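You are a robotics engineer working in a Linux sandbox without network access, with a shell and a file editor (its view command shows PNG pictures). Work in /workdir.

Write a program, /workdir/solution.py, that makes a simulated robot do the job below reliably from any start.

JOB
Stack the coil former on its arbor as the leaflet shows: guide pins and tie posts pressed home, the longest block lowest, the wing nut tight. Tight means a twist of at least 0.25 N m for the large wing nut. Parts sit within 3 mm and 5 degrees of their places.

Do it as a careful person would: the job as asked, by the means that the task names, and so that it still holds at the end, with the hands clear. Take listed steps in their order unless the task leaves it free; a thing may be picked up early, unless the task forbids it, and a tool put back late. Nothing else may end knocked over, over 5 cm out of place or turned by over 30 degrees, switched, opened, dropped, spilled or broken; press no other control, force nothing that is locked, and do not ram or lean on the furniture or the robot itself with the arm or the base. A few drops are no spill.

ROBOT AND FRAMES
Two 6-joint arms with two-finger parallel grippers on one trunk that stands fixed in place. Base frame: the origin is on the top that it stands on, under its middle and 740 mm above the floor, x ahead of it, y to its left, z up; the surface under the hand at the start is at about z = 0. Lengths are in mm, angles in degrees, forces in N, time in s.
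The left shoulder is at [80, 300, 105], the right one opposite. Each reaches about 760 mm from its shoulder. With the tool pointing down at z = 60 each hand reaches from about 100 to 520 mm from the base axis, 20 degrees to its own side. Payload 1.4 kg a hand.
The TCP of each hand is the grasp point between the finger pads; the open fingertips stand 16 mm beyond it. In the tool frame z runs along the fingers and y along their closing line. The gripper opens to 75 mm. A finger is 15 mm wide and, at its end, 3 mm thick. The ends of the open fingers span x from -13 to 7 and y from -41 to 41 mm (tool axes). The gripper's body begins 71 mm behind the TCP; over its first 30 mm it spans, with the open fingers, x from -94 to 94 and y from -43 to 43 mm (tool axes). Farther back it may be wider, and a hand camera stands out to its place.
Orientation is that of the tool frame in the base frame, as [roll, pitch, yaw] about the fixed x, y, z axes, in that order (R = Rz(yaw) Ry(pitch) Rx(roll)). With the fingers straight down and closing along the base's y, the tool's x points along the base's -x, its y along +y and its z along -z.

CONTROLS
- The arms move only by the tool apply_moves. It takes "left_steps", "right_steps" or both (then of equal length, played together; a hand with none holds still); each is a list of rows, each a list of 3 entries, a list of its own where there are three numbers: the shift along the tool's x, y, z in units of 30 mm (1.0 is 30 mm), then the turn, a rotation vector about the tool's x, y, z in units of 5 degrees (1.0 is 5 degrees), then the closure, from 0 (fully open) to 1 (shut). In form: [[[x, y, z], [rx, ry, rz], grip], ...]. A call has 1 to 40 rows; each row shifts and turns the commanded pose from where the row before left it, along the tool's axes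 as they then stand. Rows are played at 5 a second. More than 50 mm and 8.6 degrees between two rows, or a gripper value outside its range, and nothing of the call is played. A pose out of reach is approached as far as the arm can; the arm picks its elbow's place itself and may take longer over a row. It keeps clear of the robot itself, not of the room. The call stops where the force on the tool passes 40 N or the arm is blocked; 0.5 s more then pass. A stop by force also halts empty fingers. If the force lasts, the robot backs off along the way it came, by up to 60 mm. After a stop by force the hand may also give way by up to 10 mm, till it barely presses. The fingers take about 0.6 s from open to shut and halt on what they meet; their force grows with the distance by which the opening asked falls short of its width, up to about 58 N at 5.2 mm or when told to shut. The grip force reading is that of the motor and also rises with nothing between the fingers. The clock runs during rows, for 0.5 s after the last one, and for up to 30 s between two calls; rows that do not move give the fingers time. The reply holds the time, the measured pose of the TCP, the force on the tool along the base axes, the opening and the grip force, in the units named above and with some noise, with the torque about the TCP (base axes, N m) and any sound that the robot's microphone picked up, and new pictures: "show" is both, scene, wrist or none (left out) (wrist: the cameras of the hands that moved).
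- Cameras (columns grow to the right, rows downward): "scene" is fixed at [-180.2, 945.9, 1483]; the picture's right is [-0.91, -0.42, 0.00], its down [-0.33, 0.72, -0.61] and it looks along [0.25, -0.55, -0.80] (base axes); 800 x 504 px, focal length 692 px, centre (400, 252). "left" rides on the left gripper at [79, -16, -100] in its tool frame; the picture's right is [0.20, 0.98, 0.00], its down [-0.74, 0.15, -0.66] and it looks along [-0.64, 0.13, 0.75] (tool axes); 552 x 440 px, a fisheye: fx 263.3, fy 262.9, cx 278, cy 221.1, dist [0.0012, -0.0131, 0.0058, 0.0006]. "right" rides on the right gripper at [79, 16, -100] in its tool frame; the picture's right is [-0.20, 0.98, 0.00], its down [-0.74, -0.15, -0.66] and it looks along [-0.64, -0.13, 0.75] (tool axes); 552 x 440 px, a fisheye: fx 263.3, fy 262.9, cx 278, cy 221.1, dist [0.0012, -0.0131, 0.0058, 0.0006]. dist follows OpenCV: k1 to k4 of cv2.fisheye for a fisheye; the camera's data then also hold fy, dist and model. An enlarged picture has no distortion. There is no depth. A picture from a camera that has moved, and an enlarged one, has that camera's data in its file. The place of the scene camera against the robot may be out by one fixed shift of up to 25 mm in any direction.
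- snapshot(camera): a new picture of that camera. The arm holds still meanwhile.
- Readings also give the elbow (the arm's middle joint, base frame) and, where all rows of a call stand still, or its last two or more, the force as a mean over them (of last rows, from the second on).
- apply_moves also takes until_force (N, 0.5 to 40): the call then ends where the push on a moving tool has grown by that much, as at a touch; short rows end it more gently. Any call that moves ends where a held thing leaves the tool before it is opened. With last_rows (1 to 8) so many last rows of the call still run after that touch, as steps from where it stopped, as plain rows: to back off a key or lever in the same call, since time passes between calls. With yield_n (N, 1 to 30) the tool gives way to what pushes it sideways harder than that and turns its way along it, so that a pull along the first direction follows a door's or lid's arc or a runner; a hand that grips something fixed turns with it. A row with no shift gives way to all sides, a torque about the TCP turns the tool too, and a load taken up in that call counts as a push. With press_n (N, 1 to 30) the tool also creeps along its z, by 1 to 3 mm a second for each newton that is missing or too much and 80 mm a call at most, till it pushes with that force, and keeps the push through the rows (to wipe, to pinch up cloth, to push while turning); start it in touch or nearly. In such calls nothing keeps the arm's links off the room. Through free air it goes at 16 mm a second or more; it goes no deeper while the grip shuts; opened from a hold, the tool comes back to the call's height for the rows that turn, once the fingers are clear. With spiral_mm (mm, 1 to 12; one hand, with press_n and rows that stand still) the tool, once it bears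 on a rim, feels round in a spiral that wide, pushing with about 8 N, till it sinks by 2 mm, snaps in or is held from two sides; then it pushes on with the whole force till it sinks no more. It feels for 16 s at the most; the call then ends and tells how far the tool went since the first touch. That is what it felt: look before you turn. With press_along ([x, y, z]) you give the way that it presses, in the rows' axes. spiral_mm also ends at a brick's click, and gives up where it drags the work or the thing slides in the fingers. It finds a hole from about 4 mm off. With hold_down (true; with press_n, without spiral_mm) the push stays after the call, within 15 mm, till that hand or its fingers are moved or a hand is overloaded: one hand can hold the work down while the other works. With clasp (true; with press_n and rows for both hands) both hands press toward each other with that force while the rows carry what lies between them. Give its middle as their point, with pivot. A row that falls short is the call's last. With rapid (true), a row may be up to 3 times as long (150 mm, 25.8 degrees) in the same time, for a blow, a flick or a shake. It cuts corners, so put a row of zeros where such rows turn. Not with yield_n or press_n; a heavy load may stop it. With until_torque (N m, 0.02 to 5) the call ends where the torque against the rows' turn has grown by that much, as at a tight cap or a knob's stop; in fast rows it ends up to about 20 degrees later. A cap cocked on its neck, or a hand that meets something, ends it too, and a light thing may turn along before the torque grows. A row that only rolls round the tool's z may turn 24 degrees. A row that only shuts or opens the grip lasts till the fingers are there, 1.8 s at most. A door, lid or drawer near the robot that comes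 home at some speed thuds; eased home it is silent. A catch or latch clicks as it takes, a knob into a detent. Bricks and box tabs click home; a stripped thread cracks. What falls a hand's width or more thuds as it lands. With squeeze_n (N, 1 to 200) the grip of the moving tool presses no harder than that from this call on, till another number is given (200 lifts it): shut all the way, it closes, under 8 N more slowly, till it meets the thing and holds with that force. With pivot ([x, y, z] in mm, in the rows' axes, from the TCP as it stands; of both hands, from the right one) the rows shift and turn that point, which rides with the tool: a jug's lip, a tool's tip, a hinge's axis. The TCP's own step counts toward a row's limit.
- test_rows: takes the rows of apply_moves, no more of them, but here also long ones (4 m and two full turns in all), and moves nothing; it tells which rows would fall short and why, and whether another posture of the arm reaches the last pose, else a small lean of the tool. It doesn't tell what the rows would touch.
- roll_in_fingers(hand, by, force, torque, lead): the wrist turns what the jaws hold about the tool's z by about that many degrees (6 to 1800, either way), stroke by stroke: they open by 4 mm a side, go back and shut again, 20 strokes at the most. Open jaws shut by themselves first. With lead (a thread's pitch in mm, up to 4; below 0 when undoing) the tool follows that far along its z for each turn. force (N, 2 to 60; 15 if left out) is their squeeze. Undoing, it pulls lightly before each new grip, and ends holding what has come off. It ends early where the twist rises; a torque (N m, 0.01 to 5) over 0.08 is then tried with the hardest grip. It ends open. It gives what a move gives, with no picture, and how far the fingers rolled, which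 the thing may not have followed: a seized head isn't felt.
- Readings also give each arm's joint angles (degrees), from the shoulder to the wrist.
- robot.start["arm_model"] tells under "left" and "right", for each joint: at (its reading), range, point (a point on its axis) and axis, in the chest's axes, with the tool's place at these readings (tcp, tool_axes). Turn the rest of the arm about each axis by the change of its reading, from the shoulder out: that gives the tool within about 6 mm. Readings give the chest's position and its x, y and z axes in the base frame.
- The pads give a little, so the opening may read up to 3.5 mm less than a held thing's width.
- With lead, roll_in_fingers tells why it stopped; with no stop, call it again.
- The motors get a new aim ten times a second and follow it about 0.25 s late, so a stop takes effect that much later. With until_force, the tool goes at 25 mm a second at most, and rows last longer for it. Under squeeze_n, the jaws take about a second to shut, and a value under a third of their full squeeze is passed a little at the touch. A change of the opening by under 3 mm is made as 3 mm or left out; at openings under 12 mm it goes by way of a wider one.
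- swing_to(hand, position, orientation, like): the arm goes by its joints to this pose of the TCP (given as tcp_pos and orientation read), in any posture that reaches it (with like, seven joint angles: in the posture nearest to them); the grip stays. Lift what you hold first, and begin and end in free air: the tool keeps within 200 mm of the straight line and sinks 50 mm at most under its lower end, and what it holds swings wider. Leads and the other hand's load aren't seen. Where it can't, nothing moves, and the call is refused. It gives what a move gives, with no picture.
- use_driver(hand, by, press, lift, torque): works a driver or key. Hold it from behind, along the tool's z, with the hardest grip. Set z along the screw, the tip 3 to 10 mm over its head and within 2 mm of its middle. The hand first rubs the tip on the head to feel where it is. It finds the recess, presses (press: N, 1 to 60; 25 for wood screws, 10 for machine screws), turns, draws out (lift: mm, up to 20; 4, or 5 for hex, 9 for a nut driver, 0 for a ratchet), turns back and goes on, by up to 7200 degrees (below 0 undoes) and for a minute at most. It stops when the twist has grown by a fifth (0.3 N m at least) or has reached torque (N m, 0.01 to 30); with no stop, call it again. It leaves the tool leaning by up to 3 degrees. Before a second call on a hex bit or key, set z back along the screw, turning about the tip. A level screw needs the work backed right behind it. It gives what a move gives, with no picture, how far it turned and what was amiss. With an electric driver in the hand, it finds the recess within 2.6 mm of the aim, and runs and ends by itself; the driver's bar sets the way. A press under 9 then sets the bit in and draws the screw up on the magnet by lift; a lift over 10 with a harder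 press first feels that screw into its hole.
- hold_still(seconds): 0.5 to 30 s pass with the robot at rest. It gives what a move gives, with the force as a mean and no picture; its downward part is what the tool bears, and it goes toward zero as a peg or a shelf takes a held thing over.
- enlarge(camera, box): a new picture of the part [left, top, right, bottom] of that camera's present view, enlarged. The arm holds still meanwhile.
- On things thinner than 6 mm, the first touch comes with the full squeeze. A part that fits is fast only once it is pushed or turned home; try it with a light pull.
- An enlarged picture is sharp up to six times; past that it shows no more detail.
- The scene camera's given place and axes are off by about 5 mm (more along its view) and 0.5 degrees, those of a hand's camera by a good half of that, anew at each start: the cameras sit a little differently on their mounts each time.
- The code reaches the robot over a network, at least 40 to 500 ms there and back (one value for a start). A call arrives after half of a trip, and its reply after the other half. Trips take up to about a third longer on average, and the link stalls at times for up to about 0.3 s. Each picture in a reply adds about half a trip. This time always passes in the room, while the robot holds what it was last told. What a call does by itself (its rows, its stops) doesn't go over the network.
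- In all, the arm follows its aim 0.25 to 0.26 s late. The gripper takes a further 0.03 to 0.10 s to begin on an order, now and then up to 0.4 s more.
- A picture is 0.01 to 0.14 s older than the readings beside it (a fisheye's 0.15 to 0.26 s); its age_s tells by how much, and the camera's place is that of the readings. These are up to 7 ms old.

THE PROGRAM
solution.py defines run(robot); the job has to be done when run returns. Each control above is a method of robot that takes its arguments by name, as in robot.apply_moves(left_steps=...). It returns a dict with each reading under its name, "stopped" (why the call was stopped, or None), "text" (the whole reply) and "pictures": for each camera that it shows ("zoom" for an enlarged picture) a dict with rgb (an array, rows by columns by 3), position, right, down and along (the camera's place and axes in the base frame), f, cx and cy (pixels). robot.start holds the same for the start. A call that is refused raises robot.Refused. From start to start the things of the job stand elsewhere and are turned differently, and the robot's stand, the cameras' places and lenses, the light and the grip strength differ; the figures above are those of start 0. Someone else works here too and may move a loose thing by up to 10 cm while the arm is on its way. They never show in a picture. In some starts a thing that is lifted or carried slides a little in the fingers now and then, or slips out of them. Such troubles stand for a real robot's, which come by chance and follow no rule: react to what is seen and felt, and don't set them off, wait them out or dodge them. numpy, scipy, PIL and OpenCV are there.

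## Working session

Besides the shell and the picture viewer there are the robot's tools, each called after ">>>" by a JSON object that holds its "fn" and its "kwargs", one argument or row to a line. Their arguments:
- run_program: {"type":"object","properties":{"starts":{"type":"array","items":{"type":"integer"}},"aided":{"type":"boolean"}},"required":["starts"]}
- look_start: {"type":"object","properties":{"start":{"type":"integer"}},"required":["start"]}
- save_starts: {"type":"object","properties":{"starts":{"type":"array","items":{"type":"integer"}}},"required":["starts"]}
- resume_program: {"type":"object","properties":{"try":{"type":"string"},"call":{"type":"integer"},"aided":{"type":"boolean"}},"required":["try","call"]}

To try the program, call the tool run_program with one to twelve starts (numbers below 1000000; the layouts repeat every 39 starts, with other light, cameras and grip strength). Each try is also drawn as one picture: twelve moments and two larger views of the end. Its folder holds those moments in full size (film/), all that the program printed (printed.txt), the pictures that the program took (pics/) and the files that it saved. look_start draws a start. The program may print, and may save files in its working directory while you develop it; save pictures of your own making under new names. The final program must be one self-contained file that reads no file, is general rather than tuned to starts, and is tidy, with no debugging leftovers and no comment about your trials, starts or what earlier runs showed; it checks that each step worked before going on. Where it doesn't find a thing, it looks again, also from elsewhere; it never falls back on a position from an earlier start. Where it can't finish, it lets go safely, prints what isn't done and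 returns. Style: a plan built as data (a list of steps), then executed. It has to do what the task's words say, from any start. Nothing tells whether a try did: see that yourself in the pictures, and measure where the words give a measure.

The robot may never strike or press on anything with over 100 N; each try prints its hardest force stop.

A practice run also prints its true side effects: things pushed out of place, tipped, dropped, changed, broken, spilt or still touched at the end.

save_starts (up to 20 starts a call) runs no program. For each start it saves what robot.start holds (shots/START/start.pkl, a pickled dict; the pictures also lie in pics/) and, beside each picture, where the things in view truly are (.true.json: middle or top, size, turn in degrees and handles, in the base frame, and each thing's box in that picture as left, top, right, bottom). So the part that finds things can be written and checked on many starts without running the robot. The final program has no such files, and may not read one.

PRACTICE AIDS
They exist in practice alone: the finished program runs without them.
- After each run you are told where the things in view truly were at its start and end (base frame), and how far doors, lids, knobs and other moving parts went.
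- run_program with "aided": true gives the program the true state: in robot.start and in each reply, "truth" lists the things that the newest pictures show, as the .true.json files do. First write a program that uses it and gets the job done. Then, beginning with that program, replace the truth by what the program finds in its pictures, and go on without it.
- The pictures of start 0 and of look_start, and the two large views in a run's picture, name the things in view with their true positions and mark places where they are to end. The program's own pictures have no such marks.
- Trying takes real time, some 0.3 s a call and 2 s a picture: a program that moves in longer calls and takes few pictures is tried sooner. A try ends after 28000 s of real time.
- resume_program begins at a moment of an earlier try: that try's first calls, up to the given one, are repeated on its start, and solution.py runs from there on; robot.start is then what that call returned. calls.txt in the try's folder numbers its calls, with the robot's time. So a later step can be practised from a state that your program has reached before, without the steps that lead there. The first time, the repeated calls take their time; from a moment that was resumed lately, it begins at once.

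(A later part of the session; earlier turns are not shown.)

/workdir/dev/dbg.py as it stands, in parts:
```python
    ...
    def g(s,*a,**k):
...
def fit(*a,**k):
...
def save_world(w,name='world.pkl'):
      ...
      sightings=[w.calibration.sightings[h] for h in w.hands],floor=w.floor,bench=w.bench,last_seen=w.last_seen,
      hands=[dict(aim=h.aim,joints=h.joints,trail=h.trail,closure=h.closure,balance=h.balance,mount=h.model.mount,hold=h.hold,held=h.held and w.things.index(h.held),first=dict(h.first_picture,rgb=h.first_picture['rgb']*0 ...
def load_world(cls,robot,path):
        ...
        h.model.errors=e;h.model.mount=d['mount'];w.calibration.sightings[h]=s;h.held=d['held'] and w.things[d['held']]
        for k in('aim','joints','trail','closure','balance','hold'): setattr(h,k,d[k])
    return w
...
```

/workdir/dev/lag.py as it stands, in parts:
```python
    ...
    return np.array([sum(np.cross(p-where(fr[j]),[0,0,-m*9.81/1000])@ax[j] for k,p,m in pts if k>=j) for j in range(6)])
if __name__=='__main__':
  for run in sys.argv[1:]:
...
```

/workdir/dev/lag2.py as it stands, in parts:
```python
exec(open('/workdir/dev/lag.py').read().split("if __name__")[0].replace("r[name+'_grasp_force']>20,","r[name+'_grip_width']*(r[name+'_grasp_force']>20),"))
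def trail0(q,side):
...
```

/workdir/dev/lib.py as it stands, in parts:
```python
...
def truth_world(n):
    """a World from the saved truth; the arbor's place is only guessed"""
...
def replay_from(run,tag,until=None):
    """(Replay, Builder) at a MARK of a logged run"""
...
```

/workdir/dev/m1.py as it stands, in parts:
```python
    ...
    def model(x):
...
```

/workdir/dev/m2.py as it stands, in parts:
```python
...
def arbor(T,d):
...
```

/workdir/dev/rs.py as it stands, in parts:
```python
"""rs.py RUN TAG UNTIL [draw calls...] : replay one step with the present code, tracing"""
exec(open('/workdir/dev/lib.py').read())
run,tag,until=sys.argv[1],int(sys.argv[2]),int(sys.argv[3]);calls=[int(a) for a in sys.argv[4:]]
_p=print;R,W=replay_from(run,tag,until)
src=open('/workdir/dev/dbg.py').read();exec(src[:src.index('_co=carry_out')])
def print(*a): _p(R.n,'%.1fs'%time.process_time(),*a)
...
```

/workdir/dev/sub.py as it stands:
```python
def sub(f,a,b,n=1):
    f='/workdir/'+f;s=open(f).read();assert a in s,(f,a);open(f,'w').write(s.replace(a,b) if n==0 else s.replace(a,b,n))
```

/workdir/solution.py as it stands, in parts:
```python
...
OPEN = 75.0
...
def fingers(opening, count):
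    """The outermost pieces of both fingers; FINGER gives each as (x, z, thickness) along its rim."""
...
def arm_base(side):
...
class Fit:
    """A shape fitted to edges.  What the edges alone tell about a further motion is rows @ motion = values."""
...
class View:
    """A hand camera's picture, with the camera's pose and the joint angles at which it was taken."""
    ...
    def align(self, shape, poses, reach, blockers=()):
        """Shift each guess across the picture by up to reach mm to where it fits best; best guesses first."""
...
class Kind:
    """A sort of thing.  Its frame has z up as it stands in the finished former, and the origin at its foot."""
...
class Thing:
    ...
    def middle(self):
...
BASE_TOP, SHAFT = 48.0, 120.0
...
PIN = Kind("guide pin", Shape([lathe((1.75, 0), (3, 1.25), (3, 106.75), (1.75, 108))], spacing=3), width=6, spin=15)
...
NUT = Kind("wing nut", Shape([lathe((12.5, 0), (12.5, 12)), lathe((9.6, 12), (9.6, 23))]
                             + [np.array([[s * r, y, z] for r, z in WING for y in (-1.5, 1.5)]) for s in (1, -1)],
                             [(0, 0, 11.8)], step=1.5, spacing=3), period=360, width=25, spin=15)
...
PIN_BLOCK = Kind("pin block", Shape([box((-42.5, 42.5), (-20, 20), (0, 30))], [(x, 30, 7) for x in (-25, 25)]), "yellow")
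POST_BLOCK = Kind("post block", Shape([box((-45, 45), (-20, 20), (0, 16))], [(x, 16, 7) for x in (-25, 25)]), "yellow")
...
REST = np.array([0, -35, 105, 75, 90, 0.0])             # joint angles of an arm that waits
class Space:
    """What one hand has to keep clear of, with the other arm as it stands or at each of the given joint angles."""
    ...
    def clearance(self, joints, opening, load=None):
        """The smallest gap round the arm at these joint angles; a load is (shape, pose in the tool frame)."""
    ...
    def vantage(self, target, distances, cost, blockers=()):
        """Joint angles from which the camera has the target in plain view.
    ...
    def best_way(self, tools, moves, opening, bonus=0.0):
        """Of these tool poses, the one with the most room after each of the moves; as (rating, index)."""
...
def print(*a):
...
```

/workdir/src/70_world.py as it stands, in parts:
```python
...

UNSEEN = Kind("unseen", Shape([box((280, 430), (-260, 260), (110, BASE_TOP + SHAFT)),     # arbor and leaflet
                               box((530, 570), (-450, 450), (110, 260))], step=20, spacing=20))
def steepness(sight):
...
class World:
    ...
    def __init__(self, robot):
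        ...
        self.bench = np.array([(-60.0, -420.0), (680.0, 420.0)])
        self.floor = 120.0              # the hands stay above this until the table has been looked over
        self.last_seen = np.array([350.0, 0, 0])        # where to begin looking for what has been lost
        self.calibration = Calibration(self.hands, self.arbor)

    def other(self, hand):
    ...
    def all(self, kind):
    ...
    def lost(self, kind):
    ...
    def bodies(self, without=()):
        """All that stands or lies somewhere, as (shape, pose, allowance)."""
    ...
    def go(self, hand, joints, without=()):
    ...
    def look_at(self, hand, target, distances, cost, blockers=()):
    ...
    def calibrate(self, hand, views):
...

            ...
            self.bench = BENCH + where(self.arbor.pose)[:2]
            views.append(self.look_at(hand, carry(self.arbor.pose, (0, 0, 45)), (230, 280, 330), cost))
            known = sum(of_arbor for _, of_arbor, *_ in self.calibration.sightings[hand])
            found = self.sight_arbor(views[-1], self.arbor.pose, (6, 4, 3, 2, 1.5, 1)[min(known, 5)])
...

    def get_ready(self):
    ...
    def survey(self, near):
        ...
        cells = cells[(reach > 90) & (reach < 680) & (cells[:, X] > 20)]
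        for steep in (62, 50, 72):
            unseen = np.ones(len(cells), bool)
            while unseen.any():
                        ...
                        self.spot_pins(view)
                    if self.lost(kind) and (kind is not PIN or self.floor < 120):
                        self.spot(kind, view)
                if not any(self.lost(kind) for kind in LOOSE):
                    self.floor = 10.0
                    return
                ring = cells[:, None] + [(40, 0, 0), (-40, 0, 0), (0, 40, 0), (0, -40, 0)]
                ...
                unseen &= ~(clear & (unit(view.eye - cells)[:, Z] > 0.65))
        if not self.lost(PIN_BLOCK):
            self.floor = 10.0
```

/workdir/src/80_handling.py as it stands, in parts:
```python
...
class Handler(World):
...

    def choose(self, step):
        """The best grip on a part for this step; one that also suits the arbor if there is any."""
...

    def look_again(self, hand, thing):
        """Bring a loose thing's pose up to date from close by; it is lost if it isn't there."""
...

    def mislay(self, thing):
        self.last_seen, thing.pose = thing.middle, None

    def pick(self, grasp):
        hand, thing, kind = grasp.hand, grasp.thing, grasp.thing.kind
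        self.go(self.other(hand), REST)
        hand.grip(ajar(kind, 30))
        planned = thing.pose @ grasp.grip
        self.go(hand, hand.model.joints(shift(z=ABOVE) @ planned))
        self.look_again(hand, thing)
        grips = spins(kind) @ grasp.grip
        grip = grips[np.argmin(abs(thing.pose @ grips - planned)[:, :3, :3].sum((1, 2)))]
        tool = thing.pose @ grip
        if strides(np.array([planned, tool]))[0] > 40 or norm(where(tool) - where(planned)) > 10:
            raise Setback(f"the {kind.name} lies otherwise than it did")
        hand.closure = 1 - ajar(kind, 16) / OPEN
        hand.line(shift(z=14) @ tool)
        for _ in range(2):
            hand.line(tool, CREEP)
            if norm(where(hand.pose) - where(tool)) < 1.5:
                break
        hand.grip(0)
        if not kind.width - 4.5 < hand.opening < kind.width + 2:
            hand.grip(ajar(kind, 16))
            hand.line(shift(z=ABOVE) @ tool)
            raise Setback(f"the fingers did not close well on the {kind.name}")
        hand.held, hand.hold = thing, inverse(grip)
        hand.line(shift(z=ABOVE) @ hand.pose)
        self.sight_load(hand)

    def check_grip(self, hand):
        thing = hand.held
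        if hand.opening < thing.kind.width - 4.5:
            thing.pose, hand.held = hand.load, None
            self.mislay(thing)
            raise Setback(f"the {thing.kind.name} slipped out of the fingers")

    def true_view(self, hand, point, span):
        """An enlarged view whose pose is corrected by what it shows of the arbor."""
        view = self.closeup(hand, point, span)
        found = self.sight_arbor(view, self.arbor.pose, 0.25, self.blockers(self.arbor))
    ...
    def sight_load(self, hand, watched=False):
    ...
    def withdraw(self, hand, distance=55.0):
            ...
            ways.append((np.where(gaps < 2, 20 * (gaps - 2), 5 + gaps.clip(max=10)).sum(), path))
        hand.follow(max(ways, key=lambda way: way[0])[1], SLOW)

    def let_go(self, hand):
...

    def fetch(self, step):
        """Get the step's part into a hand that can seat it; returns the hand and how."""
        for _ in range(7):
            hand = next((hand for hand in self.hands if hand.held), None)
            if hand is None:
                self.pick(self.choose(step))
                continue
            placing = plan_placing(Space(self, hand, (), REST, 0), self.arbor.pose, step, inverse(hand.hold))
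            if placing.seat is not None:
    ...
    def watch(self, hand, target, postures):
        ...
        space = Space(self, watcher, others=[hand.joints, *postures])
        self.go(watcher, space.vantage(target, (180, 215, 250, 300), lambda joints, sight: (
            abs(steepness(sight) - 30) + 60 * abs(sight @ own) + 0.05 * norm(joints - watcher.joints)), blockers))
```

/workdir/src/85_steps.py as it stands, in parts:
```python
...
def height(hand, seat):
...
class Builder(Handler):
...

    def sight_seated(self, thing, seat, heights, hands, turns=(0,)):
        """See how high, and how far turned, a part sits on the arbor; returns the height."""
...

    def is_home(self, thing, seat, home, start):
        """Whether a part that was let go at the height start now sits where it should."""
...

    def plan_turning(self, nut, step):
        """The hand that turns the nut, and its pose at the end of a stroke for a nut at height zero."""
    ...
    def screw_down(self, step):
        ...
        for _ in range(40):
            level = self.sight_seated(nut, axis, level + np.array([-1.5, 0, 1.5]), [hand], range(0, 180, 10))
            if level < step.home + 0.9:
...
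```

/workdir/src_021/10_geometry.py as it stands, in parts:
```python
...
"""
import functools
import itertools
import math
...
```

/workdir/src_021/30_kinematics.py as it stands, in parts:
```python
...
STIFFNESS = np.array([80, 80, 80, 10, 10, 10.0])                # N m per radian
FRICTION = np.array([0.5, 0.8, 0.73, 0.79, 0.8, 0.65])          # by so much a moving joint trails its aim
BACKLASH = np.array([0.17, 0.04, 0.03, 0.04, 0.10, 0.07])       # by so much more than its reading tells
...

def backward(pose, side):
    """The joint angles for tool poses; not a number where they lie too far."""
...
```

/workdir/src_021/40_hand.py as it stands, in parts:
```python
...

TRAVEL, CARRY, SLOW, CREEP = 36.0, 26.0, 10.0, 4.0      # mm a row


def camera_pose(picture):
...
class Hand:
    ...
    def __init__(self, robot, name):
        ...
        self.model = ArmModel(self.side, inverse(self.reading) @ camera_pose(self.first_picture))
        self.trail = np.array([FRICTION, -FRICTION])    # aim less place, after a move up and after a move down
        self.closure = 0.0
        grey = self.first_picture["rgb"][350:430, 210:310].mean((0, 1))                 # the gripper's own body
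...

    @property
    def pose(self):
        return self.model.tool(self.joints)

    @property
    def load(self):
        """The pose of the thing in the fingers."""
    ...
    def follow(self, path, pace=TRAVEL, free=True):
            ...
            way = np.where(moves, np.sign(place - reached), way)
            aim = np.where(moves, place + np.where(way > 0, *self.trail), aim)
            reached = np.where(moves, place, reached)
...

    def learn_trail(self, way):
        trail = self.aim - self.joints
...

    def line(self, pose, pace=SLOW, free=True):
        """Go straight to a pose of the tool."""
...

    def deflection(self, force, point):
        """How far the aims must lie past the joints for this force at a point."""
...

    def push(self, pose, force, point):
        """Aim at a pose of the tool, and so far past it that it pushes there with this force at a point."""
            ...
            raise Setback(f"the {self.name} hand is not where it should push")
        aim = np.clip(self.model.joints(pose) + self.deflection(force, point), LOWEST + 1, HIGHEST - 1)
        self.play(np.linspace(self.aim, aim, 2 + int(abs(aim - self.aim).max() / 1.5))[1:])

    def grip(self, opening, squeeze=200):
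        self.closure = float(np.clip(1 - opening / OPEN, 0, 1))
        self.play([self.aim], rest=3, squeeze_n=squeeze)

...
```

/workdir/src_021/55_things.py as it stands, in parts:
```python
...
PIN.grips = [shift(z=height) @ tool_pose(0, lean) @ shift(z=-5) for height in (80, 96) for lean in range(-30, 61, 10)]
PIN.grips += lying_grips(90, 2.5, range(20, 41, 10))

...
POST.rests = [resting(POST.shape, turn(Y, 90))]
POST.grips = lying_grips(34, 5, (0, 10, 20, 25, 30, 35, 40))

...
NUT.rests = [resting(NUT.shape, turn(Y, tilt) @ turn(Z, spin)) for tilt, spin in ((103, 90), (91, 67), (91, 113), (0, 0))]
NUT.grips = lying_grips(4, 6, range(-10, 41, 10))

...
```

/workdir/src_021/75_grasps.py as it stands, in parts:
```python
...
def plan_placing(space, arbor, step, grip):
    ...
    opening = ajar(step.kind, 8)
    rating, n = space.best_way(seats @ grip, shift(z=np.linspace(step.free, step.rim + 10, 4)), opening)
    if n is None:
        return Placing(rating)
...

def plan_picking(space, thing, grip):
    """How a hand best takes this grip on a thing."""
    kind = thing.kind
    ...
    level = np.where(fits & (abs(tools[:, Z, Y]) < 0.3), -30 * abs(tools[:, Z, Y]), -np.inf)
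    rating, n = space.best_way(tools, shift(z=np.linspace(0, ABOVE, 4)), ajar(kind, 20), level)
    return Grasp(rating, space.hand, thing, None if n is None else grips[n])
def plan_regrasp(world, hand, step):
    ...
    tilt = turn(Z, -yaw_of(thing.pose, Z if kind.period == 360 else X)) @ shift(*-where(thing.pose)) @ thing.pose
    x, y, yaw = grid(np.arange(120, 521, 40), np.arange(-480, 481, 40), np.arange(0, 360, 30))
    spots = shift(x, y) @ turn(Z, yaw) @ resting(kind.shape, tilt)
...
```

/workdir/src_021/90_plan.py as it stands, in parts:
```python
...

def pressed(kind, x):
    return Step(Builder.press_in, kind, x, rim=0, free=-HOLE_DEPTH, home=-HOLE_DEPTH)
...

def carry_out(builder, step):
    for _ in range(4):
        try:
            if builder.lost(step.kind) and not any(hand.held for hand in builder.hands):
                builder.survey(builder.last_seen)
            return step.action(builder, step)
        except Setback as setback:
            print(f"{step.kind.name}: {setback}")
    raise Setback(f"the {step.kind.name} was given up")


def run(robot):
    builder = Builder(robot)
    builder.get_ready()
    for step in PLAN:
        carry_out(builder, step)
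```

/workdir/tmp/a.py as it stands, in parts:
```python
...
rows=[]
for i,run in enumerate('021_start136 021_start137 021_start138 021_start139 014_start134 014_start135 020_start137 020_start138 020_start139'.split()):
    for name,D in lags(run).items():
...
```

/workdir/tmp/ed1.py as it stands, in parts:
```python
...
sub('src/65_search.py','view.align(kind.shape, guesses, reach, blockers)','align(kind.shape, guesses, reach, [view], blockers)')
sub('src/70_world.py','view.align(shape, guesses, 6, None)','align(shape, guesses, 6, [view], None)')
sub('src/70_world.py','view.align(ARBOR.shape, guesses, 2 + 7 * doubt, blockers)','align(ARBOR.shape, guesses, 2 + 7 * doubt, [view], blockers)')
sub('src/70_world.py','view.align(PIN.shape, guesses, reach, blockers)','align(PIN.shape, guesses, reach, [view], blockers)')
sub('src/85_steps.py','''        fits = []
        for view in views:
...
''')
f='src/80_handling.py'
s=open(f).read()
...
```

```bash
cd /workdir; cat > tmp/ed2.py <<'EOF'
import sys,re;sys.path.insert(0,'/workdir/dev')
from sub import sub
f='src/30_kinematics.py'
sub(f,'FRICTION = np.array([0.5, 0.8, 0.73, 0.79, 0.8, 0.65])          # by so much a moving joint trails its aim','FRICTION = np.array([0.5, 0.31, 0.83, 0.79, 0.8, 0.65])         # by so much a moving joint trails its aim')
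sub(f,'''def backward(pose, side):''','''def trailing(joints, side):
    """How far each aim lies past its joint after a move up, and after a move down; the shoulder's load adds to it."""
    shoulder, elbow, wrist = where(links(joints, side)[[1, 2, 4]])
    reach = norm((elbow + wrist - 2 * shoulder)[:2]) / 1000
    return np.outer([1, -1], FRICTION + [0, 2 * reach, 0, 0, 0, 0]) + [0, 0.04 - 0.6 * reach, -0.12, 0, 0, 0]


def deflection(joints, side, force, point):
    """How far the aims must lie past the joints for this force at a point."""
    frames = links(joints, side)
    moments = np.cross(point - where(frames[:6]), force) / 1000
    return (moments * joint_axes(frames, side)).sum(1) / STIFFNESS / RAD


def backward(pose, side):''')
f='src/40_hand.py'
sub(f,"TRAVEL, CARRY, SLOW, CREEP = 36.0, 26.0, 10.0, 4.0      # mm a row\n","TRAVEL, CARRY, SLOW, CREEP = 36.0, 26.0, 10.0, 4.0      # mm a row\nWEIGHT = 0.6                                            # of a part, roughly\n")
sub(f,"        self.trail = np.array([FRICTION, -FRICTION])    # aim less place, after a move up and after a move down\n","        self.extra_trail = np.zeros((2, 6))             # what this arm has been seen to trail by beyond the rule\n")
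sub(f,"aim = np.where(moves, place + np.where(way > 0, *self.trail), aim)","aim = np.where(moves, place + np.where(way > 0, *self.trail(place)), aim)")
s=open(f).read();a=s.index('    def learn_trail');b=s.index('    def line(')
s=s[:a]+'''    def trail(self, joints):
        lift = (0, 0, WEIGHT if self.held else 0)
        return (trailing(joints, self.side) + self.extra_trail
                + deflection(joints, self.side, lift, where(forward(joints, self.side))))

    def learn_trail(self, way):
        misses = self.aim - self.joints - self.trail(self.joints)
        if abs(misses).min(0).max() > 3:
            self.relax()
            raise Setback(f"the {self.name} arm did not get where it was sent")
        self.extra_trail += 0.15 * (way == [[1], [-1]]) * misses.clip(-0.4, 0.4)

    def relax(self):
        """Take the aims back to the joints, till the arm would not spring anywhere if it came free."""
        for _ in range(4):
            upper, lower = self.trail(self.joints)
            if np.maximum(self.aim - self.joints - upper, lower - self.aim + self.joints).max() < 0.4:
                return
            self.ease_to(self.joints)

    def ease_to(self, aim, **options):
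        self.play(np.linspace(self.aim, aim, 2 + int(abs(aim - self.aim).max() / 1.5))[1:], **options)

'''+s[b:]
a=s.index('    def deflection');b=s.index('    def push(')
s=s[:a]+s[b:]
s=s.replace('''        aim = np.clip(self.model.joints(pose) + self.deflection(force, point), LOWEST + 1, HIGHEST - 1)
        self.play(np.linspace(self.aim, aim, 2 + int(abs(aim - self.aim).max() / 1.5))[1:])
''','''        aim = self.model.joints(pose) + deflection(self.joints, self.side, force, point)
        self.ease_to(aim.clip(LOWEST + 1, HIGHEST - 1))
''')
s=s.replace('''    def grip(self, opening, squeeze=200):
''','''    def grip(self, opening, squeeze=200):
        self.relax()
''')
open(f,'w').write(s)
sub('dev/dbg.py','trail=h.trail,','extra_trail=h.extra_trail,')
sub('dev/dbg.py',"for k in('aim','joints','trail','closure','balance','hold'): setattr(h,k,d[k])","for k in('aim','joints','extra_trail','closure','balance','hold'): setattr(h,k,d.get(k,getattr(h,k)))")
EOF
python3 tmp/ed2.py; sed -n 70,135p src/40_hand.py
```

```text
            pass

    def play(self, aims, rest=2, **options):
        """Send these joint aims as rows, and then some rows of rest."""
        aims = np.vstack([self.aim, *aims])
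        parts = np.ceil(strides(forward(aims, self.side)) / 41).clip(1).astype(int)
        aims = [a + (b - a) * (n + 1) / count for a, b, count in zip(aims, aims[1:], parts) for n in range(count)]
        aims += aims[-1:] * rest
        for first in range(0, len(aims), 40):
            poses = forward([self.aim] + aims[first:first + 40], self.side)
            steps = untwist(inverse(poses[:-1]) @ poses[1:])
            rows = [[(step[:3] / 30).tolist(), (step[3:] / 5).tolist(), self.closure] for step in steps]
            reply = self.robot.apply_moves(**{self.name + "_steps": rows}, show="none", **options)
            self.aim = aims[first + len(rows) - 1]
            self.take(reply)
            if reply["stopped"]:
                self.anchor()
                raise Setback(f"the {self.name} arm was stopped: {reply['stopped']}")

    def follow(self, path, pace=TRAVEL, free=True):
        """Go through these joint angles, easing in and out; each joint is aimed past its place by what it trails."""
        path = np.vstack([self.joints, *path])
        path = np.vstack([np.linspace(a, b, 6)[:-1] for a, b in zip(path, path[1:])] + [path[-1]])
        length = np.concatenate([[0], np.cumsum(strides(forward(path, self.side)))]) + 1e-6 * np.arange(len(path))
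        count = math.ceil(length[-1] / pace) + 2
        speed = np.minimum(np.minimum(np.arange(count) + 1, count - np.arange(count)), 3)
        marks = np.cumsum(speed) / speed.sum() * length[-1]
        places = np.column_stack([np.interp(marks, length, column) for column in path.T])
        aims, aim, reached, way = [], self.aim, self.joints, np.zeros(6)
        for place in places:
            moves = abs(place - reached) > np.where(way * (place - reached) > 0, 0, 0.1)
            way = np.where(moves, np.sign(place - reached), way)
            aim = np.where(moves, place + np.where(way > 0, *self.trail(place)), aim)
            reached = np.where(moves, place, reached)
            aims.append(aim)
        self.play(aims)
        if free:
            self.learn_trail(way * (abs(places[-1] - places[max(-4, -count)]) > 0.5))

    def trail(self, joints):
        lift = (0, 0, WEIGHT if self.held else 0)
        return (trailing(joints, self.side) + self.extra_trail
                + deflection(joints, self.side, lift, where(forward(joints, self.side))))

    def learn_trail(self, way):
        misses = self.aim - self.joints - self.trail(self.joints)
        if abs(misses).min(0).max() > 3:
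            self.relax()
            raise Setback(f"the {self.name} arm did not get where it was sent")
        self.extra_trail += 0.15 * (way == [[1], [-1]]) * misses.clip(-0.4, 0.4)

    def relax(self):
        """Take the aims back to the joints, till the arm would not spring anywhere if it came free."""
        for _ in range(4):
            upper, lower = self.trail(self.joints)
            if np.maximum(self.aim - self.joints - upper, lower - self.aim + self.joints).max() < 0.4:
                return
            self.ease_to(self.joints)

    def ease_to(self, aim, **options):
        self.play(np.linspace(self.aim, aim, 2 + int(abs(aim - self.aim).max() / 1.5))[1:], **options)

    def line(self, pose, pace=SLOW, free=True):
        """Go straight to a pose of the tool."""
        start = self.pose
        count = math.ceil(strides(np.array([start, pose]))[0] / 15 + 1e-6)
```

```bash
cd /workdir; cat > tmp/ed3.py <<'EOF'
import sys,re;sys.path.insert(0,'/workdir/dev')
from sub import sub
def cut(f,a,b,new):
    s=open('/workdir/'+f).read();i=s.index(a);j=s.index(b,i) if b else len(s);open('/workdir/'+f,'w').write(s[:i]+new+s[j:])
f='src/40_hand.py'
cut(f,'    def relax(','    def ease_to','''    def relax(self):
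        """Take the aims back toward the joints, till the arm would not spring anywhere if it came free."""
        for _ in range(4):
            upper, lower = self.trail(self.joints)
            strain = self.aim - self.joints
            if np.maximum(strain - upper, lower - strain).max() < 0.7:
                return
            self.ease_to(self.joints + strain.clip(0.6 * lower, 0.6 * upper))

''')
sub(f,'''    def grip(self, opening, squeeze=200):
        self.relax()
''','''    def grip(self, opening):
        if opening:
            self.relax()
''')
sub(f,'rest=3, squeeze_n=squeeze)','rest=3)')
sub(f,'''    @property
    def shape(self):''','''    @property
    def has_dropped(self):
        return self.held is not None and self.opening < self.held.kind.width - 4.5

    @property
    def shape(self):''')

f='src/70_world.py'
sub(f,'''        self.floor = 120.0              # the hands stay above this until the table has been looked over
        self.last_seen = np.array([350.0, 0, 0])        # where to begin looking for what has been lost
''','''        self.floor = TALLEST            # the hands stay above this
        self.last_seen = None           # where a thing was that has been lost
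        self.setbacks = 0               # in the present step; each of them leads to other grips and viewpoints
''')
sub(f,'UNSEEN = Kind(','TALLEST, LOWEST_FLIGHT = 120.0, 10.0    # floors for the hands while something is lost, and while nothing is\nUNSEEN = Kind(')
sub(f,'''        for steep in (62, 50, 72):
            unseen''','''        self.floor = TALLEST
        for steep in np.roll((62, 50, 72), -(self.setbacks // 2)):
            unseen''')
sub(f,"(kind is not PIN or self.floor < 120)","(kind is not PIN or self.last_seen is not None)")
sub(f,"                    self.floor = 10.0\n","                    self.floor = LOWEST_FLIGHT\n")
sub(f,'''        if not self.lost(PIN_BLOCK):
            self.floor = 10.0
''','''            if self.lost(PIN) and not any(pin.pose is not None for pin in self.all(PIN)):
                self.all(PIN_BLOCK)[0].pose = self.all(POST_BLOCK)[0].pose = None
        self.floor = LOWEST_FLIGHT
''')
sub(f,'''            views.append(self.look_at(hand, carry(self.arbor.pose, (0, 0, 45)), (230, 280, 330), cost))
''','''            with contextlib.suppress(Setback):
                self.go(hand, Space(self, hand).vantage(carry(self.arbor.pose, (0, 0, 45)), (230, 280, 330), cost))
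            views.append(View(hand, hand.picture()))
''')
sub('src/10_geometry.py','import functools\n','import contextlib\nimport functools\n')

f='src/75_grasps.py'
sub(f,'''    rating, n = space.best_way(seats @ grip, shift(z=np.linspace(step.free, step.rim + 10, 4)), opening)
''','''    crosswise = -4 * abs((seats @ grip)[:, :3, Y] @ arbor[:3, Y]) * (step.kind is PIN)
    rating, n = space.best_way(seats @ grip, shift(z=np.linspace(step.free, step.rim + 10, 4)), opening, crosswise)
''')
sub(f,'def plan_picking(space, thing, grip):\n    """How a hand best takes this grip on a thing."""','def plan_picking(space, thing, grip, rise):\n    """How a hand best takes this grip on a thing that is then to rise by so much."""')
sub(f,'shift(z=np.linspace(0, ABOVE, 4)), ajar(kind, 20), level)','shift(z=np.linspace(0, rise, 4)), ajar(kind, 20), level)')
sub(f,'''    x, y, yaw = grid(''','''    if kind is PIN:
        tilt = min(PIN.rests[0] @ spins(PIN), key=lambda lying: (lying @ inverse(hand.hold))[Z, Z])
    x, y, yaw = grid(''')

f='src/80_handling.py'
cut(f,'    def choose(','    def look_again','''    def spare(self, kind):
        """The things of this kind that are known and not yet in place."""
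        return [thing for thing in self.all(kind) if thing.pose is not None and not thing.placed]

    def holder(self):
        return next((hand for hand in self.hands if hand.held), None)

    def depth(self, step, pose):
        """How far past the step's rim a part at this pose has gone onto the arbor; zero if it is elsewhere."""
        x, y, z = where(inverse(self.arbor.pose @ shift(step.x)) @ pose)
        return max(step.rim - z, 0.0) if math.hypot(x, y) < 8 and z > step.home - 8 else 0.0

    def choose(self, step):
        """The best grip on a part for this step; one that also suits the arbor if there is any."""
        things = [thing for thing in self.spare(step.kind) if self.depth(step, thing.pose)] or self.spare(step.kind)
        whim = np.random.default_rng(self.setbacks)
        options = []
        for hand in self.hands:
            space = Space(self, hand, things, REST, 0)
            options += [(max(plan_placing(space, self.arbor.pose, step, grip).rating, -100) - norm(where(grip)[:2]) / 3
                         + whim.uniform(0, 3 * self.setbacks), hand, grip) for grip in step.kind.grips]
        spaces = {(hand, thing): Space(self, hand, [thing], REST, 0) for hand in self.hands for thing in things}
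        best = Grasp(-np.inf)
        for rating, hand, grip in sorted(options, key=lambda option: -option[0]):
            for thing in things if rating + 15 > best.rating else ():
                grasp = plan_picking(spaces[hand, thing], thing, grip, max(ABOVE, self.depth(step, thing.pose) + 10))
                grasp.rating += rating - norm(thing.middle - arm_base(hand.side)) / 40
                best = max(best, grasp, key=lambda grasp: grasp.rating)
        if best.hand is None:
            raise Setback(f"no {step.kind.name} lies where it can be gripped")
        return best

''')
cut(f,'    def mislay(','    def true_view','''    def mislay(self, thing):
        """Forget where a thing is; with a pin that stood in its block, also the block and the other pin."""
        block = self.all(PIN_BLOCK)[0]
        self.last_seen = thing.middle
        if thing.kind is PIN and block.pose is not None and norm(where(thing.pose) - where(block.pose)) < 32:
            for each in (block, *self.spare(PIN)):
                each.pose = None
        thing.pose = None

    def seize(self, grasp):
        """Look at the thing from above its grip, go down and shut the fingers on it."""
        hand, thing, kind = grasp.hand, grasp.thing, grasp.thing.kind
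        self.go(self.other(hand), REST)
        hand.grip(ajar(kind, 30))
        planned = thing.pose @ grasp.grip
        self.go(hand, hand.model.joints(shift(z=ABOVE) @ planned))
        self.look_again(hand, thing)
        grips = spins(kind) @ grasp.grip
        grip = grips[np.argmin(abs(thing.pose @ grips - planned)[:, :3, :3].sum((1, 2)))]
        tool = thing.pose @ grip
        if strides(np.array([planned, tool]))[0] > 40 or norm(where(tool) - where(planned)) > 10:
            raise Setback(f"the {kind.name} lies otherwise than it did")
        hand.closure = 1 - ajar(kind, 16) / OPEN
        hand.line(shift(z=14) @ tool)
        for _ in range(2):
            hand.line(tool, CREEP)
            if norm(where(hand.pose) - where(tool)) < 1.5:
                break
        hand.grip(0)
        if not kind.width - 4.5 < hand.opening < kind.width + 2:
            hand.grip(ajar(kind, 16))
            hand.line(shift(z=ABOVE) @ tool)
            raise Setback(f"the fingers did not close well on the {kind.name}")
        hand.held, hand.hold = thing, inverse(grip)
        return hand

    def slide(self, hand, start, rise):
        """Move the load straight up or down from a pose, in short stages so that the arm is not wound up if it
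        catches; returns whether it got there."""
        for stage in np.linspace(0, rise, math.ceil(abs(rise) / 14) + 1)[1:]:
            tool = shift(z=stage) @ start @ inverse(hand.hold)
            for _ in range(3):
                hand.line(tool, 7, free=False)
                self.check_grip(hand)
                if (tool - hand.pose)[Z, 3] * np.sign(rise) < 7:
                    break
                hand.relax()
                hand.line(shift(z=-20 * np.sign(rise)) @ tool, CREEP, free=False)
            else:
                return False
        return True

    def lift(self, hand, step):
        """Raise the load off the table, or off the arbor, and see how it sits in the fingers."""
        depth = self.depth(step, hand.load)
        if not depth:
            hand.line(shift(z=ABOVE) @ hand.pose)
        elif not self.slide(hand, hand.load, depth + 10):
            self.let_go(hand)
            raise Setback(f"the {step.kind.name} sticks on the arbor")
        self.sight_load(hand)

    def check_grip(self, hand):
        if hand.has_dropped:
            raise Setback(f"the {self.let_go(hand).kind.name} slipped out of the fingers")

''')
cut(f,'    def fetch(','            placing = plan_placing','''    def fetch(self, step):
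        """Get the step's part into a hand that can seat it; returns the hand and how."""
        for _ in range(4):
            hand = self.holder()
            if hand is None or self.depth(step, hand.load):
                hand = hand or self.seize(self.choose(step))
                self.lift(hand, step)
''')
sub(f,'''        self.go(watcher, space.vantage(target, (180, 215, 250, 300), lambda joints, sight: (
            abs(steepness(sight) - 30)''','''        steep = (30, 48, 14)[self.setbacks % 3]
        self.go(watcher, space.vantage(target, (180, 215, 250, 300), lambda joints, sight: (
            abs(steepness(sight) - steep)''')
sub(f,'''        hand.follow(max(ways, key=lambda way: way[0])[1], SLOW)
''','''        path = max(ways, key=lambda way: way[0])[1]
        if len(path):
            hand.follow(path, SLOW)
''')

f='src/85_steps.py'
cut(f,'    def sight_seated(','    def is_home','''    def sight_seated(self, thing, seat, heights, hands, enough=0.4):
        """See how high, and how far turned, a part sits on the arbor; returns the height."""
        kind, shape = thing.kind, thing.kind.shape
        target = carry(seat, shape.middle + (0, 0, np.mean(heights)))
        views = [self.true_view(hand, target, 130 + np.ptp(heights)) for hand in hands]
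        blockers, guesses, fits = self.blockers(thing), [], [Fit(seat, 0.0, 0.0)]
        for level in heights:
            turns_freely = kind is NUT or abs(level - PIN_TOPS) < 2
            guesses += [shift(z=level) @ seat @ turn(Z, by)
                        for by in np.arange(0, 180, 250 / shape.radius if turns_freely else 180)]
        for guess in align(shape, guesses, 1.5, views, blockers)[:6]:
            start = shift(*(where(seat) - where(guess))[:2]) @ guess
            fits.append(fit(shape, start, start, (0.5, 0.5, 3, 2, 2, 6), views, blockers, guess=guess))
        found = max(fits, key=lambda found: found.support)
        if found.support < enough:
            raise Setback(f"the {kind.name} does not show on the arbor")
        thing.pose = found.pose
        return (inverse(seat) @ found.pose)[Z, 3]

''')
cut(f,'    def is_home(','    def plan_turning','''    def is_home(self, thing, seat, home, start, enough=0.4):
        """Whether a part that was let go at the height start now sits where it should."""
        heights = np.arange(home - 2, max(start, home) + 3, 2.5)
        thing.placed = self.sight_seated(thing, seat, heights, self.hands, enough) < home + 1
        if thing.placed and thing.kind is not NUT:
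            thing.pose = shift(z=home) @ seat
        return thing.placed

    def leave(self, hand, step, seat):
        """Let the load go, and see that it has sunk to its place."""
        thing, start = hand.held, height(hand, seat)
        self.let_go(hand).pose = shift(z=step.home) @ seat
        self.withdraw(hand)
        if not self.is_home(thing, seat, step.home, start):
            raise Setback(f"the {step.kind.name} sits too high")

    def press_in(self, step):
        """Set a pin or a post in its hole and press it home, harder each time that it is seen to stand proud."""
        if not self.holder() and any(self.depth(step, thing.pose) > 1 for thing in self.spare(step.kind)):
            hand = self.seize(self.choose(step))
            seat = shift(*carry(self.arbor.pose, (step.x, 0, 0))) @ turn(Z, yaw_of(hand.load))
        else:
            hand, placing = self.present(step)
            seat = placing.seat
            self.enter(hand, seat, step.rim, 1.5)
        thing, pressed = hand.held, holding_at(hand, seat, step.home)
        for force in (20, 28, 35):
            hand.grip(0)
            for share in (0.35, 0.7, 1, 0):
                hand.push(pressed, (0, 0, -force * share), where(seat))
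            thing.pose, hand.held = shift(z=step.home) @ seat, None
            hand.grip(ajar(step.kind, 12))
            if self.is_home(thing, seat, step.home, step.rim - 3):
                return self.withdraw(hand)
        raise Setback(f"the {step.kind.name} does not go home")

    def stack(self, step):
        """Thread a plate or a block over the shaft and the guide pins, and lower it onto the stack."""
        hand, placing = self.present(step)
        for rim in (SHAFT, PIN_TOPS):
            self.enter(hand, placing.seat, rim, 4)
        level = height(hand, placing.seat)
        self.slide(hand, shift(z=level) @ placing.seat, placing.low - level)
        self.leave(hand, step, placing.seat)

    def set_on(self, step):
        """Slip the nut over the shaft, down to where the thread begins."""
        hand, placing = self.present(step)
        self.enter(hand, placing.seat, step.rim, 6)
        hand.line(holding_at(hand, placing.seat, max(placing.low, THREAD + 1)), CREEP, free=False)
        self.leave(hand, step, placing.seat)

    def inspect_seat(self, thing, step):
        """Look from two sides whether a part is on the step's seat; it is lost if it doesn't show there."""
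        seat = self.arbor.pose @ shift(step.x)
        hand = self.hands[int(seat[Y, 3] < 0)]
        target = carry(seat, (0, 0, step.home + 2 * step.kind.shape.middle[Z] + 2))
        self.go(self.other(hand), REST)
        hand.grip(OPEN)
        self.go(hand, Space(self, hand).vantage(target, (200, 240, 280), lambda joints, sight: (
            abs(steepness(sight) - 30 - 5 * self.setbacks) + 0.05 * norm(joints - REST)), self.bodies([thing])))
        thing.pose = None
        with contextlib.suppress(Setback):
            self.watch(hand, target, [hand.joints])
        with contextlib.suppress(Setback):
            self.is_home(thing, seat, step.home, step.rim - 5, enough=0.5)

    def recover(self, step):
        """After a setback: ease the arms, get the empty hands clear, and find out where the step's parts are."""
        for hand in self.hands:
            hand.relax()
            if hand.has_dropped:
                self.let_go(hand)
            if not hand.held and Space(self, hand, floor=0).clearance(hand.joints, hand.opening) < 8:
                self.withdraw(hand)
        hand = self.holder()
        if hand:
            if self.setbacks % 3 == 0 and not self.depth(step, hand.load):
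                self.put_down(hand, plan_regrasp(self, hand, step))
            return
        for thing in self.all(step.kind):
            if thing.pose is not None and not thing.placed and carry(thing.pose, step.kind.shape.corners)[:, Z].min() > 25:
                self.last_seen = thing.middle
            elif thing.pose is not None:
                continue
            if self.last_seen is not None and norm((self.last_seen - where(self.arbor.pose))[:2]) < 120:
                self.inspect_seat(thing, step)
            else:
                thing.pose = None
        if self.lost(step.kind):
            self.survey(where(self.arbor.pose) if self.last_seen is None else self.last_seen)

''')
sub(f,"[hand], range(0, 180, 10))","[hand])")

f='src/90_plan.py'
cut(f,'def carry_out',None,'''def carry_out(builder, step):
    """Do one step, trying again in other ways after a setback."""
    placed = lambda: sum(thing.placed for thing in builder.things)
    before = placed()
    for builder.setbacks in range(ATTEMPTS):
        try:
            if builder.setbacks:
                builder.recover(step)
            if placed() == before:
                step.action(builder, step)
            return
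        except Setback as setback:
            print(f"Setback: {setback}.")
    raise Setback(f"the {step.kind.name} was given up")


def run(robot):
    builder = Builder(robot)
    builder.get_ready()
    for step in PLAN:
        carry_out(builder, step)
    for hand in builder.hands:
        builder.go(hand, REST)
''')
sub(f,'def pressed(','ATTEMPTS = 9                            # at one step\n\n\ndef pressed(')
EOF
python3 tmp/ed3.py; sed -n '/def fetch/,/def watch/p' src/80_handling.py; dev/build.sh dev/dbg.py; python3 -m pyflakes solution.py 2>&1 | head
```

```text
    def fetch(self, step):
        """Get the step's part into a hand that can seat it; returns the hand and how."""
        for _ in range(4):
            hand = self.holder()
            if hand is None or self.depth(step, hand.load):
                hand = hand or self.seize(self.choose(step))
                self.lift(hand, step)
            placing = plan_placing(Space(self, hand, (), REST, 0), self.arbor.pose, step, inverse(hand.hold))
            if placing.seat is not None:
                return hand, placing
            self.put_down(hand, plan_regrasp(self, hand, step))
        raise Setback(f"the {step.kind.name} was not got into a good grip")

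    def watch(self, hand, target, postures):
1931 solution.py
python3.13: No module named pyflakes
```

```bash
cd /workdir; export OMP_NUM_THREADS=1; python3 dev/rs.py 021_start137 10 458 | cut -c1-150 &  python3 dev/rs.py 021_start138 0 102 | cut -c1-150; wait
cat > tmp/t1.py <<'EOF'
exec(open('/workdir/dev/lib.py').read())
R,W=replay_from('021_start137',10)
# planning of the late steps with the full stack
for st in PLAN[10:13]:
    t=W.spare(st.kind)[0];t.pose=W.arbor.pose@shift(z=st.home);t.placed=True
for st in PLAN[13:16]:
    t0=time.time();g=W.choose(st);h=g.hand;print(st.kind.name,h.name,round(g.rating),round(time.time()-t0,1))
    h.held,h.hold=g.thing,inverse(g.grip)
    p=plan_placing(Space(W,h,(),REST,0),W.arbor.pose,st,g.grip);print('  placing',p.rating,p.low)
    if p.seat is None: print('  regrasp',where(plan_regrasp(W,h,st)).round(),round(time.time()-t0,1))
    h.held=None;g.thing.pose=W.arbor.pose@shift(st.x,0,st.home);g.thing.placed=True
EOF
python3 tmp/t1.py
```

```text
439 1.5s choose plate left 4 lean 40 [-6.  0. 13.] at [487. 195.  15.]
443 1.6s call 443: apply_moves but log has enlarge
73 2.0s choose guide pin right 13 lean 50 [-9. -9. 93.] at [ 415. -237.   57.]
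76 2.1s call 76: apply_moves but log has enlarge
tie post right 15 2.1
  placing 11.623478963570449 -10.0Traceback (most recent call last):
  File "/workdir/tmp/t1.py", line 7, in <module>
    t0=time.time();g=W.choose(st);h=g.hand;print(st.kind.name,h.name,round(g.rating),round(time.time()-t0,1))
                     ~~~~~~~~^^^^
  File "/workdir/src/80_handling.py", line 38, in choose
    raise Setback(f"no {step.kind.name} lies where it can be gripped")
Setback: no tie post lies where it can be gripped
```

```bash
cd /workdir; cat > dev/top.py <<'EOF'
def top(W,out='/workdir/tmp/s.png',extra=(),k=.8):
    im=np.full((int(800*k),int(1300*k),3),255,np.uint8);px=lambda p:np.c_[(650-p[:,1])*k,(740-p[:,0])*k].astype(np.int32)
    for t in W.things:
        if t.pose is None: continue
        for h in t.kind.shape.hulls: cv2.polylines(im,[cv2.convexHull(px(carry(t.pose,h.points)))],True,{'red':(0,0,200),'yellow':(0,160,200),'green':(0,150,0),'blue':(200,0,0),'grey':(60,60,60)}[t.kind.tint],1,cv2.LINE_AA)
    for sh,P in extra:
        for h in sh.hulls: cv2.polylines(im,[cv2.convexHull(px(carry(P,h.points)))],True,(200,0,200),1,cv2.LINE_AA)
    for s in(1,-1): cv2.circle(im,tuple(px(arm_base(s)[None])[0].tolist()),int(45*k),(0,0,0),1)
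    if out: cv2.imwrite(out,im)
    return im
EOF
cat > tmp/t1.py <<'EOF'
exec(open('/workdir/dev/lib.py').read());exec(open('/workdir/dev/top.py').read())
R,W=replay_from('021_start137',10)
for st in PLAN[10:13]:
    t=W.spare(st.kind)[0];t.pose=W.arbor.pose@shift(z=st.home);t.placed=True
print([(t.middle.round(),round(yaw_of(t.pose,Z))) for t in W.all(POST)],where(W.arbor.pose));top(W)
for t in W.all(POST):
  for h in W.hands:
    sp=Space(W,h,[t],REST,0)
    print(h.name,[round(max(plan_picking(sp,t,g,40).rating,-99)) for g in POST.grips])
EOF
python3 tmp/t1.py
```

```text
[(array([ 345., -183.,    6.]), 129), (array([254.,  40.,   5.]), -19)] [385.05 -35.54  48.  ]
left [-99, -99, -99, -99, -99, -99, 15, -99, 15, -99, 15, -99, 15, -99]
right [8, 15, 15, 15, 15, 15, 15, 15, 15, 2, 15, -99, -2, -99]
left [-99, -99, -99, -99, -99, -99, -99, -99, -99, -99, -99, -99, -99, -99]
right [-99, -99, -99, -99, -99, -99, -99, -99, -99, -99, -99, -99, -99, -99]
```

View /workdir/tmp/s.png

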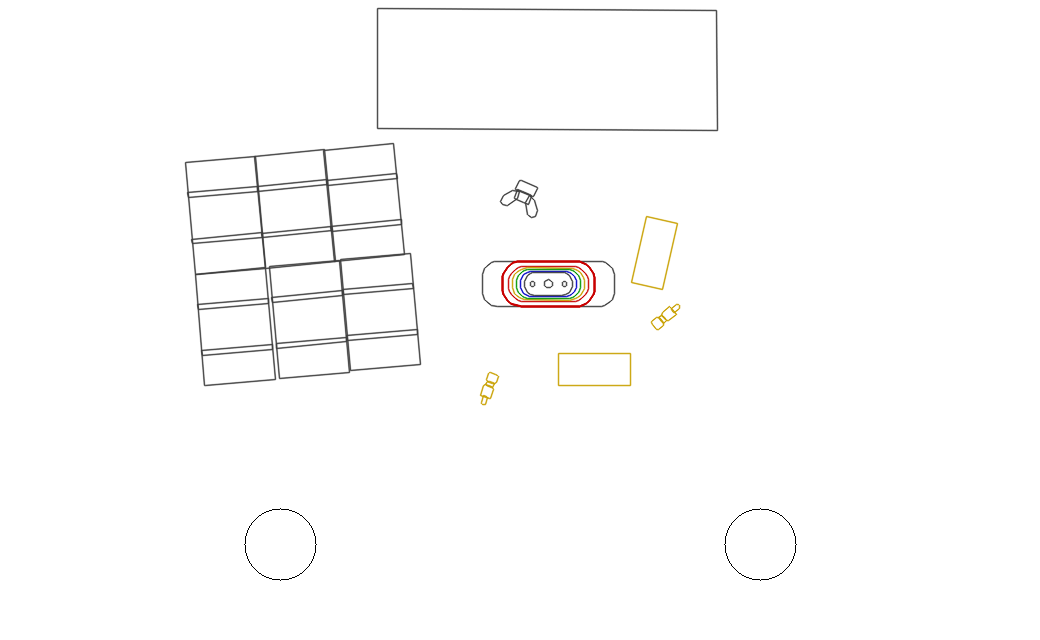

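```bash
cd /workdir; for f in runs/*/world.pkl; do d=$(dirname $f); echo -n "$(basename $d | sed 's/_start/:/'):$(( ${d##*start} % 39 )) "; done; echo; ls runs | sed 's/_start.*//' | sort | uniq -c | tr '\n' ' '; ls runs/021_start137; cat shots/20/pics/000_scene.true.json | head -c 900
```

```text
013:132:15 013:133:16 013:134:17 013:135:18 014:134:17 014:135:18 015:134:17 016:134:17 018:134:17 019:134:17 020:137:20 020:138:21 020:139:22 021:136:19 021:137:20 021:138:21 021:139:22 
      1 002       1 004       1 005       3 006       6 007       1 008       2 009      12 010       4 011       1 012       4 013       2 014       1 015       1 016       1 017       1 018       1 019       4 020       4 021 calls.txt
film
film.png
log.pkl
notes.txt
pics
printed.txt
solution.py
state_0.pkl
state_1.pkl
state_10.pkl
state_2.pkl
state_3.pkl
state_4.pkl
state_5.pkl
state_6.pkl
state_7.pkl
state_8.pkl
state_9.pkl
world.pkl
{"time_s": 0.0, "things": [{"name": "cheek plate", "centre": [334.0, 351.0, 17.0], "size": [116.0, 56.0, 5.0], "yaw": 6.0, "tilt": 0, "foot_top_z": [14.0, 19.0], "box": [291, 347, 335, 378]}, {"name": "red former block", "centre": [625.0, -377.0, 6.0], "size": [100.0, 44.0, 12.0], "yaw": 138.0, "tilt": 0, "foot_top_z": [0.0, 12.0], "box": [382, 152, 400, 175]}, {"name": "cheek plate", "centre": [343.0, 264.0, 17.0], "size": [116.0, 56.0, 5.0], "yaw": 6.0, "tilt": 0, "foot_top_z": [14.0, 19.0], "box": [311, 322, 354, 352]}, {"name": "yellow former block", "centre": [172.0, -19.0, 6.0], "size": [90.0, 40.0, 12.0], "yaw": 20.0, "tilt": 0, "foot_top_z": [0.0, 12.0], "box": [432, 289, 465, 308]}, {"name": "cheek plate", "centre": [351.0, 177.0, 17.0], "size": [116.0, 56.0, 5.0], "yaw": 6.0, "tilt": 0, "foot_top_z": [14.0, 19.0], "box": [330, 300, 364, 327]}, {"name":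 "green former block", "ce
```

```bash
cd /workdir; python3 - <<'EOF'
import sys;sys.path.insert(0,'/workdir/dev')
from sub import sub
f='src/55_things.py'
sub(f,'POST.grips = lying_grips(34, 5, (0, 10, 20, 25, 30, 35, 40))','POST.grips = lying_grips(34, 5, (-40, -20, 0, 10, 20, 25, 30, 35, 40))')
sub(f,'NUT.grips = lying_grips(4, 6, range(-10, 41, 10))','NUT.grips = lying_grips(4, 6, (-40, -25, -10, 0, 10, 20, 30, 40))')
sub(f,'PIN.grips += lying_grips(90, 2.5, range(20, 41, 10))','PIN.grips += lying_grips(90, 2.5, (-30, 0, 20, 30, 40))')
EOF
cat > dev/pl.py <<'EOF'
"""planning test of all steps: pl.py layout-or-run ..."""
exec(open('/workdir/dev/lib.py').read());exec(open('/workdir/dev/fake.py').read())
def test(W,name,first=0):
    s=f'{name}:';t0=time.process_time()
    for h in W.hands: h.joints=REST.astype(float)
    for k,st in enumerate(PLAN[:16]):
        if k<first: continue
        try:
            for n in range(3):
                g=W.choose(st);h=g.hand;h.held,h.hold=g.thing,inverse(g.grip)
                p=plan_placing(Space(W,h,(),REST,0),W.arbor.pose,st,g.grip)
                if p.seat is not None: break
                g.thing.pose=plan_regrasp(W,h,st);h.held=None
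            s+=' '+'*'*n+h.name[0]+str(round(g.rating))+(f'^{p.low-st.home:.0f}' if p.low-st.home>20 else '');thing=g.thing
        except Setback as e: s+=f' [{k} {e}]';thing=W.spare(st.kind)[0]
        for h in W.hands: h.held=None
        thing.pose=W.arbor.pose@shift(st.x,0,st.home);thing.placed=True
    try: h,_,hd=W.plan_turning(W.all(NUT)[0],PLAN[16]);s+=f' turn {h.name[0]}{hd}'
    except Setback as e: s+=f' [{e}]'
    print(s,f'({time.process_time()-t0:.0f}s)',flush=True)
if __name__=='__main__':
  for a in sys.argv[1:]:
    try: W=replay_from(a,0)[1] if '_' in a else truth_world(int(a))
    except Exception as e: print(a,repr(e)[:60]);continue
    test(W,a)
EOF
export OMP_NUM_THREADS=1; python3 dev/pl.py 021_start136 021_start137 $(seq 0 2 38) > tmp/a.txt & python3 dev/pl.py 021_start138 021_start139 $(seq 1 2 38) > tmp/b.txt; wait; cat tmp/a.txt tmp/b.txt | sort -n | cut -c1-230
```

```text
021_start136: r14 l7 l4^24 r15 l8 r21 l9 r17 l8 r22 *l5 *r5 *r7 r-2 l6 r-3 turn l260 (26s)
021_start137: r13 r7 l4 r11 l9 l19 l9 r20 l6 r17 l4 r6 l1 r15 *l13 [15 no wing nut lies where it can be gripped] turn r350 (23s)
021_start138: r13 r7 l5 r14 l9 r22 l10 r4 l7 [9 no blue block lies where it can be gripped] l7 r4 l4 r2 *l17 r14 turn r350 (22s)
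021_start139: r13 r7 l5 r14 l8 r21 l8 r0 l8 r21 l7 r-1 *r6 r4 *l12 r10 turn r350 (24s)Traceback (most recent call last):
  File "/workdir/dev/pl.py", line 25, in <module>
    test(W,a)
    ~~~~^^^^^
  File "/workdir/dev/pl.py", line 10, in test
    g=W.choose(st);h=g.hand;h.held,h.hold=g.thing,inverse(g.grip)
      ^^^^^^^^
AttributeError: 'World' object has no attribute 'choose'
Traceback (most recent call last):
  File "/workdir/dev/pl.py", line 25, in <module>
    test(W,a)
    ~~~~^^^^^
  File "/workdir/dev/pl.py", line 10, in test
    g=W.choose(st);h=g.hand;h.held,h.hold=g.thing,inverse(g.grip)
      ^^^^^^^^
AttributeError: 'World' object has no attribute 'choose'
```

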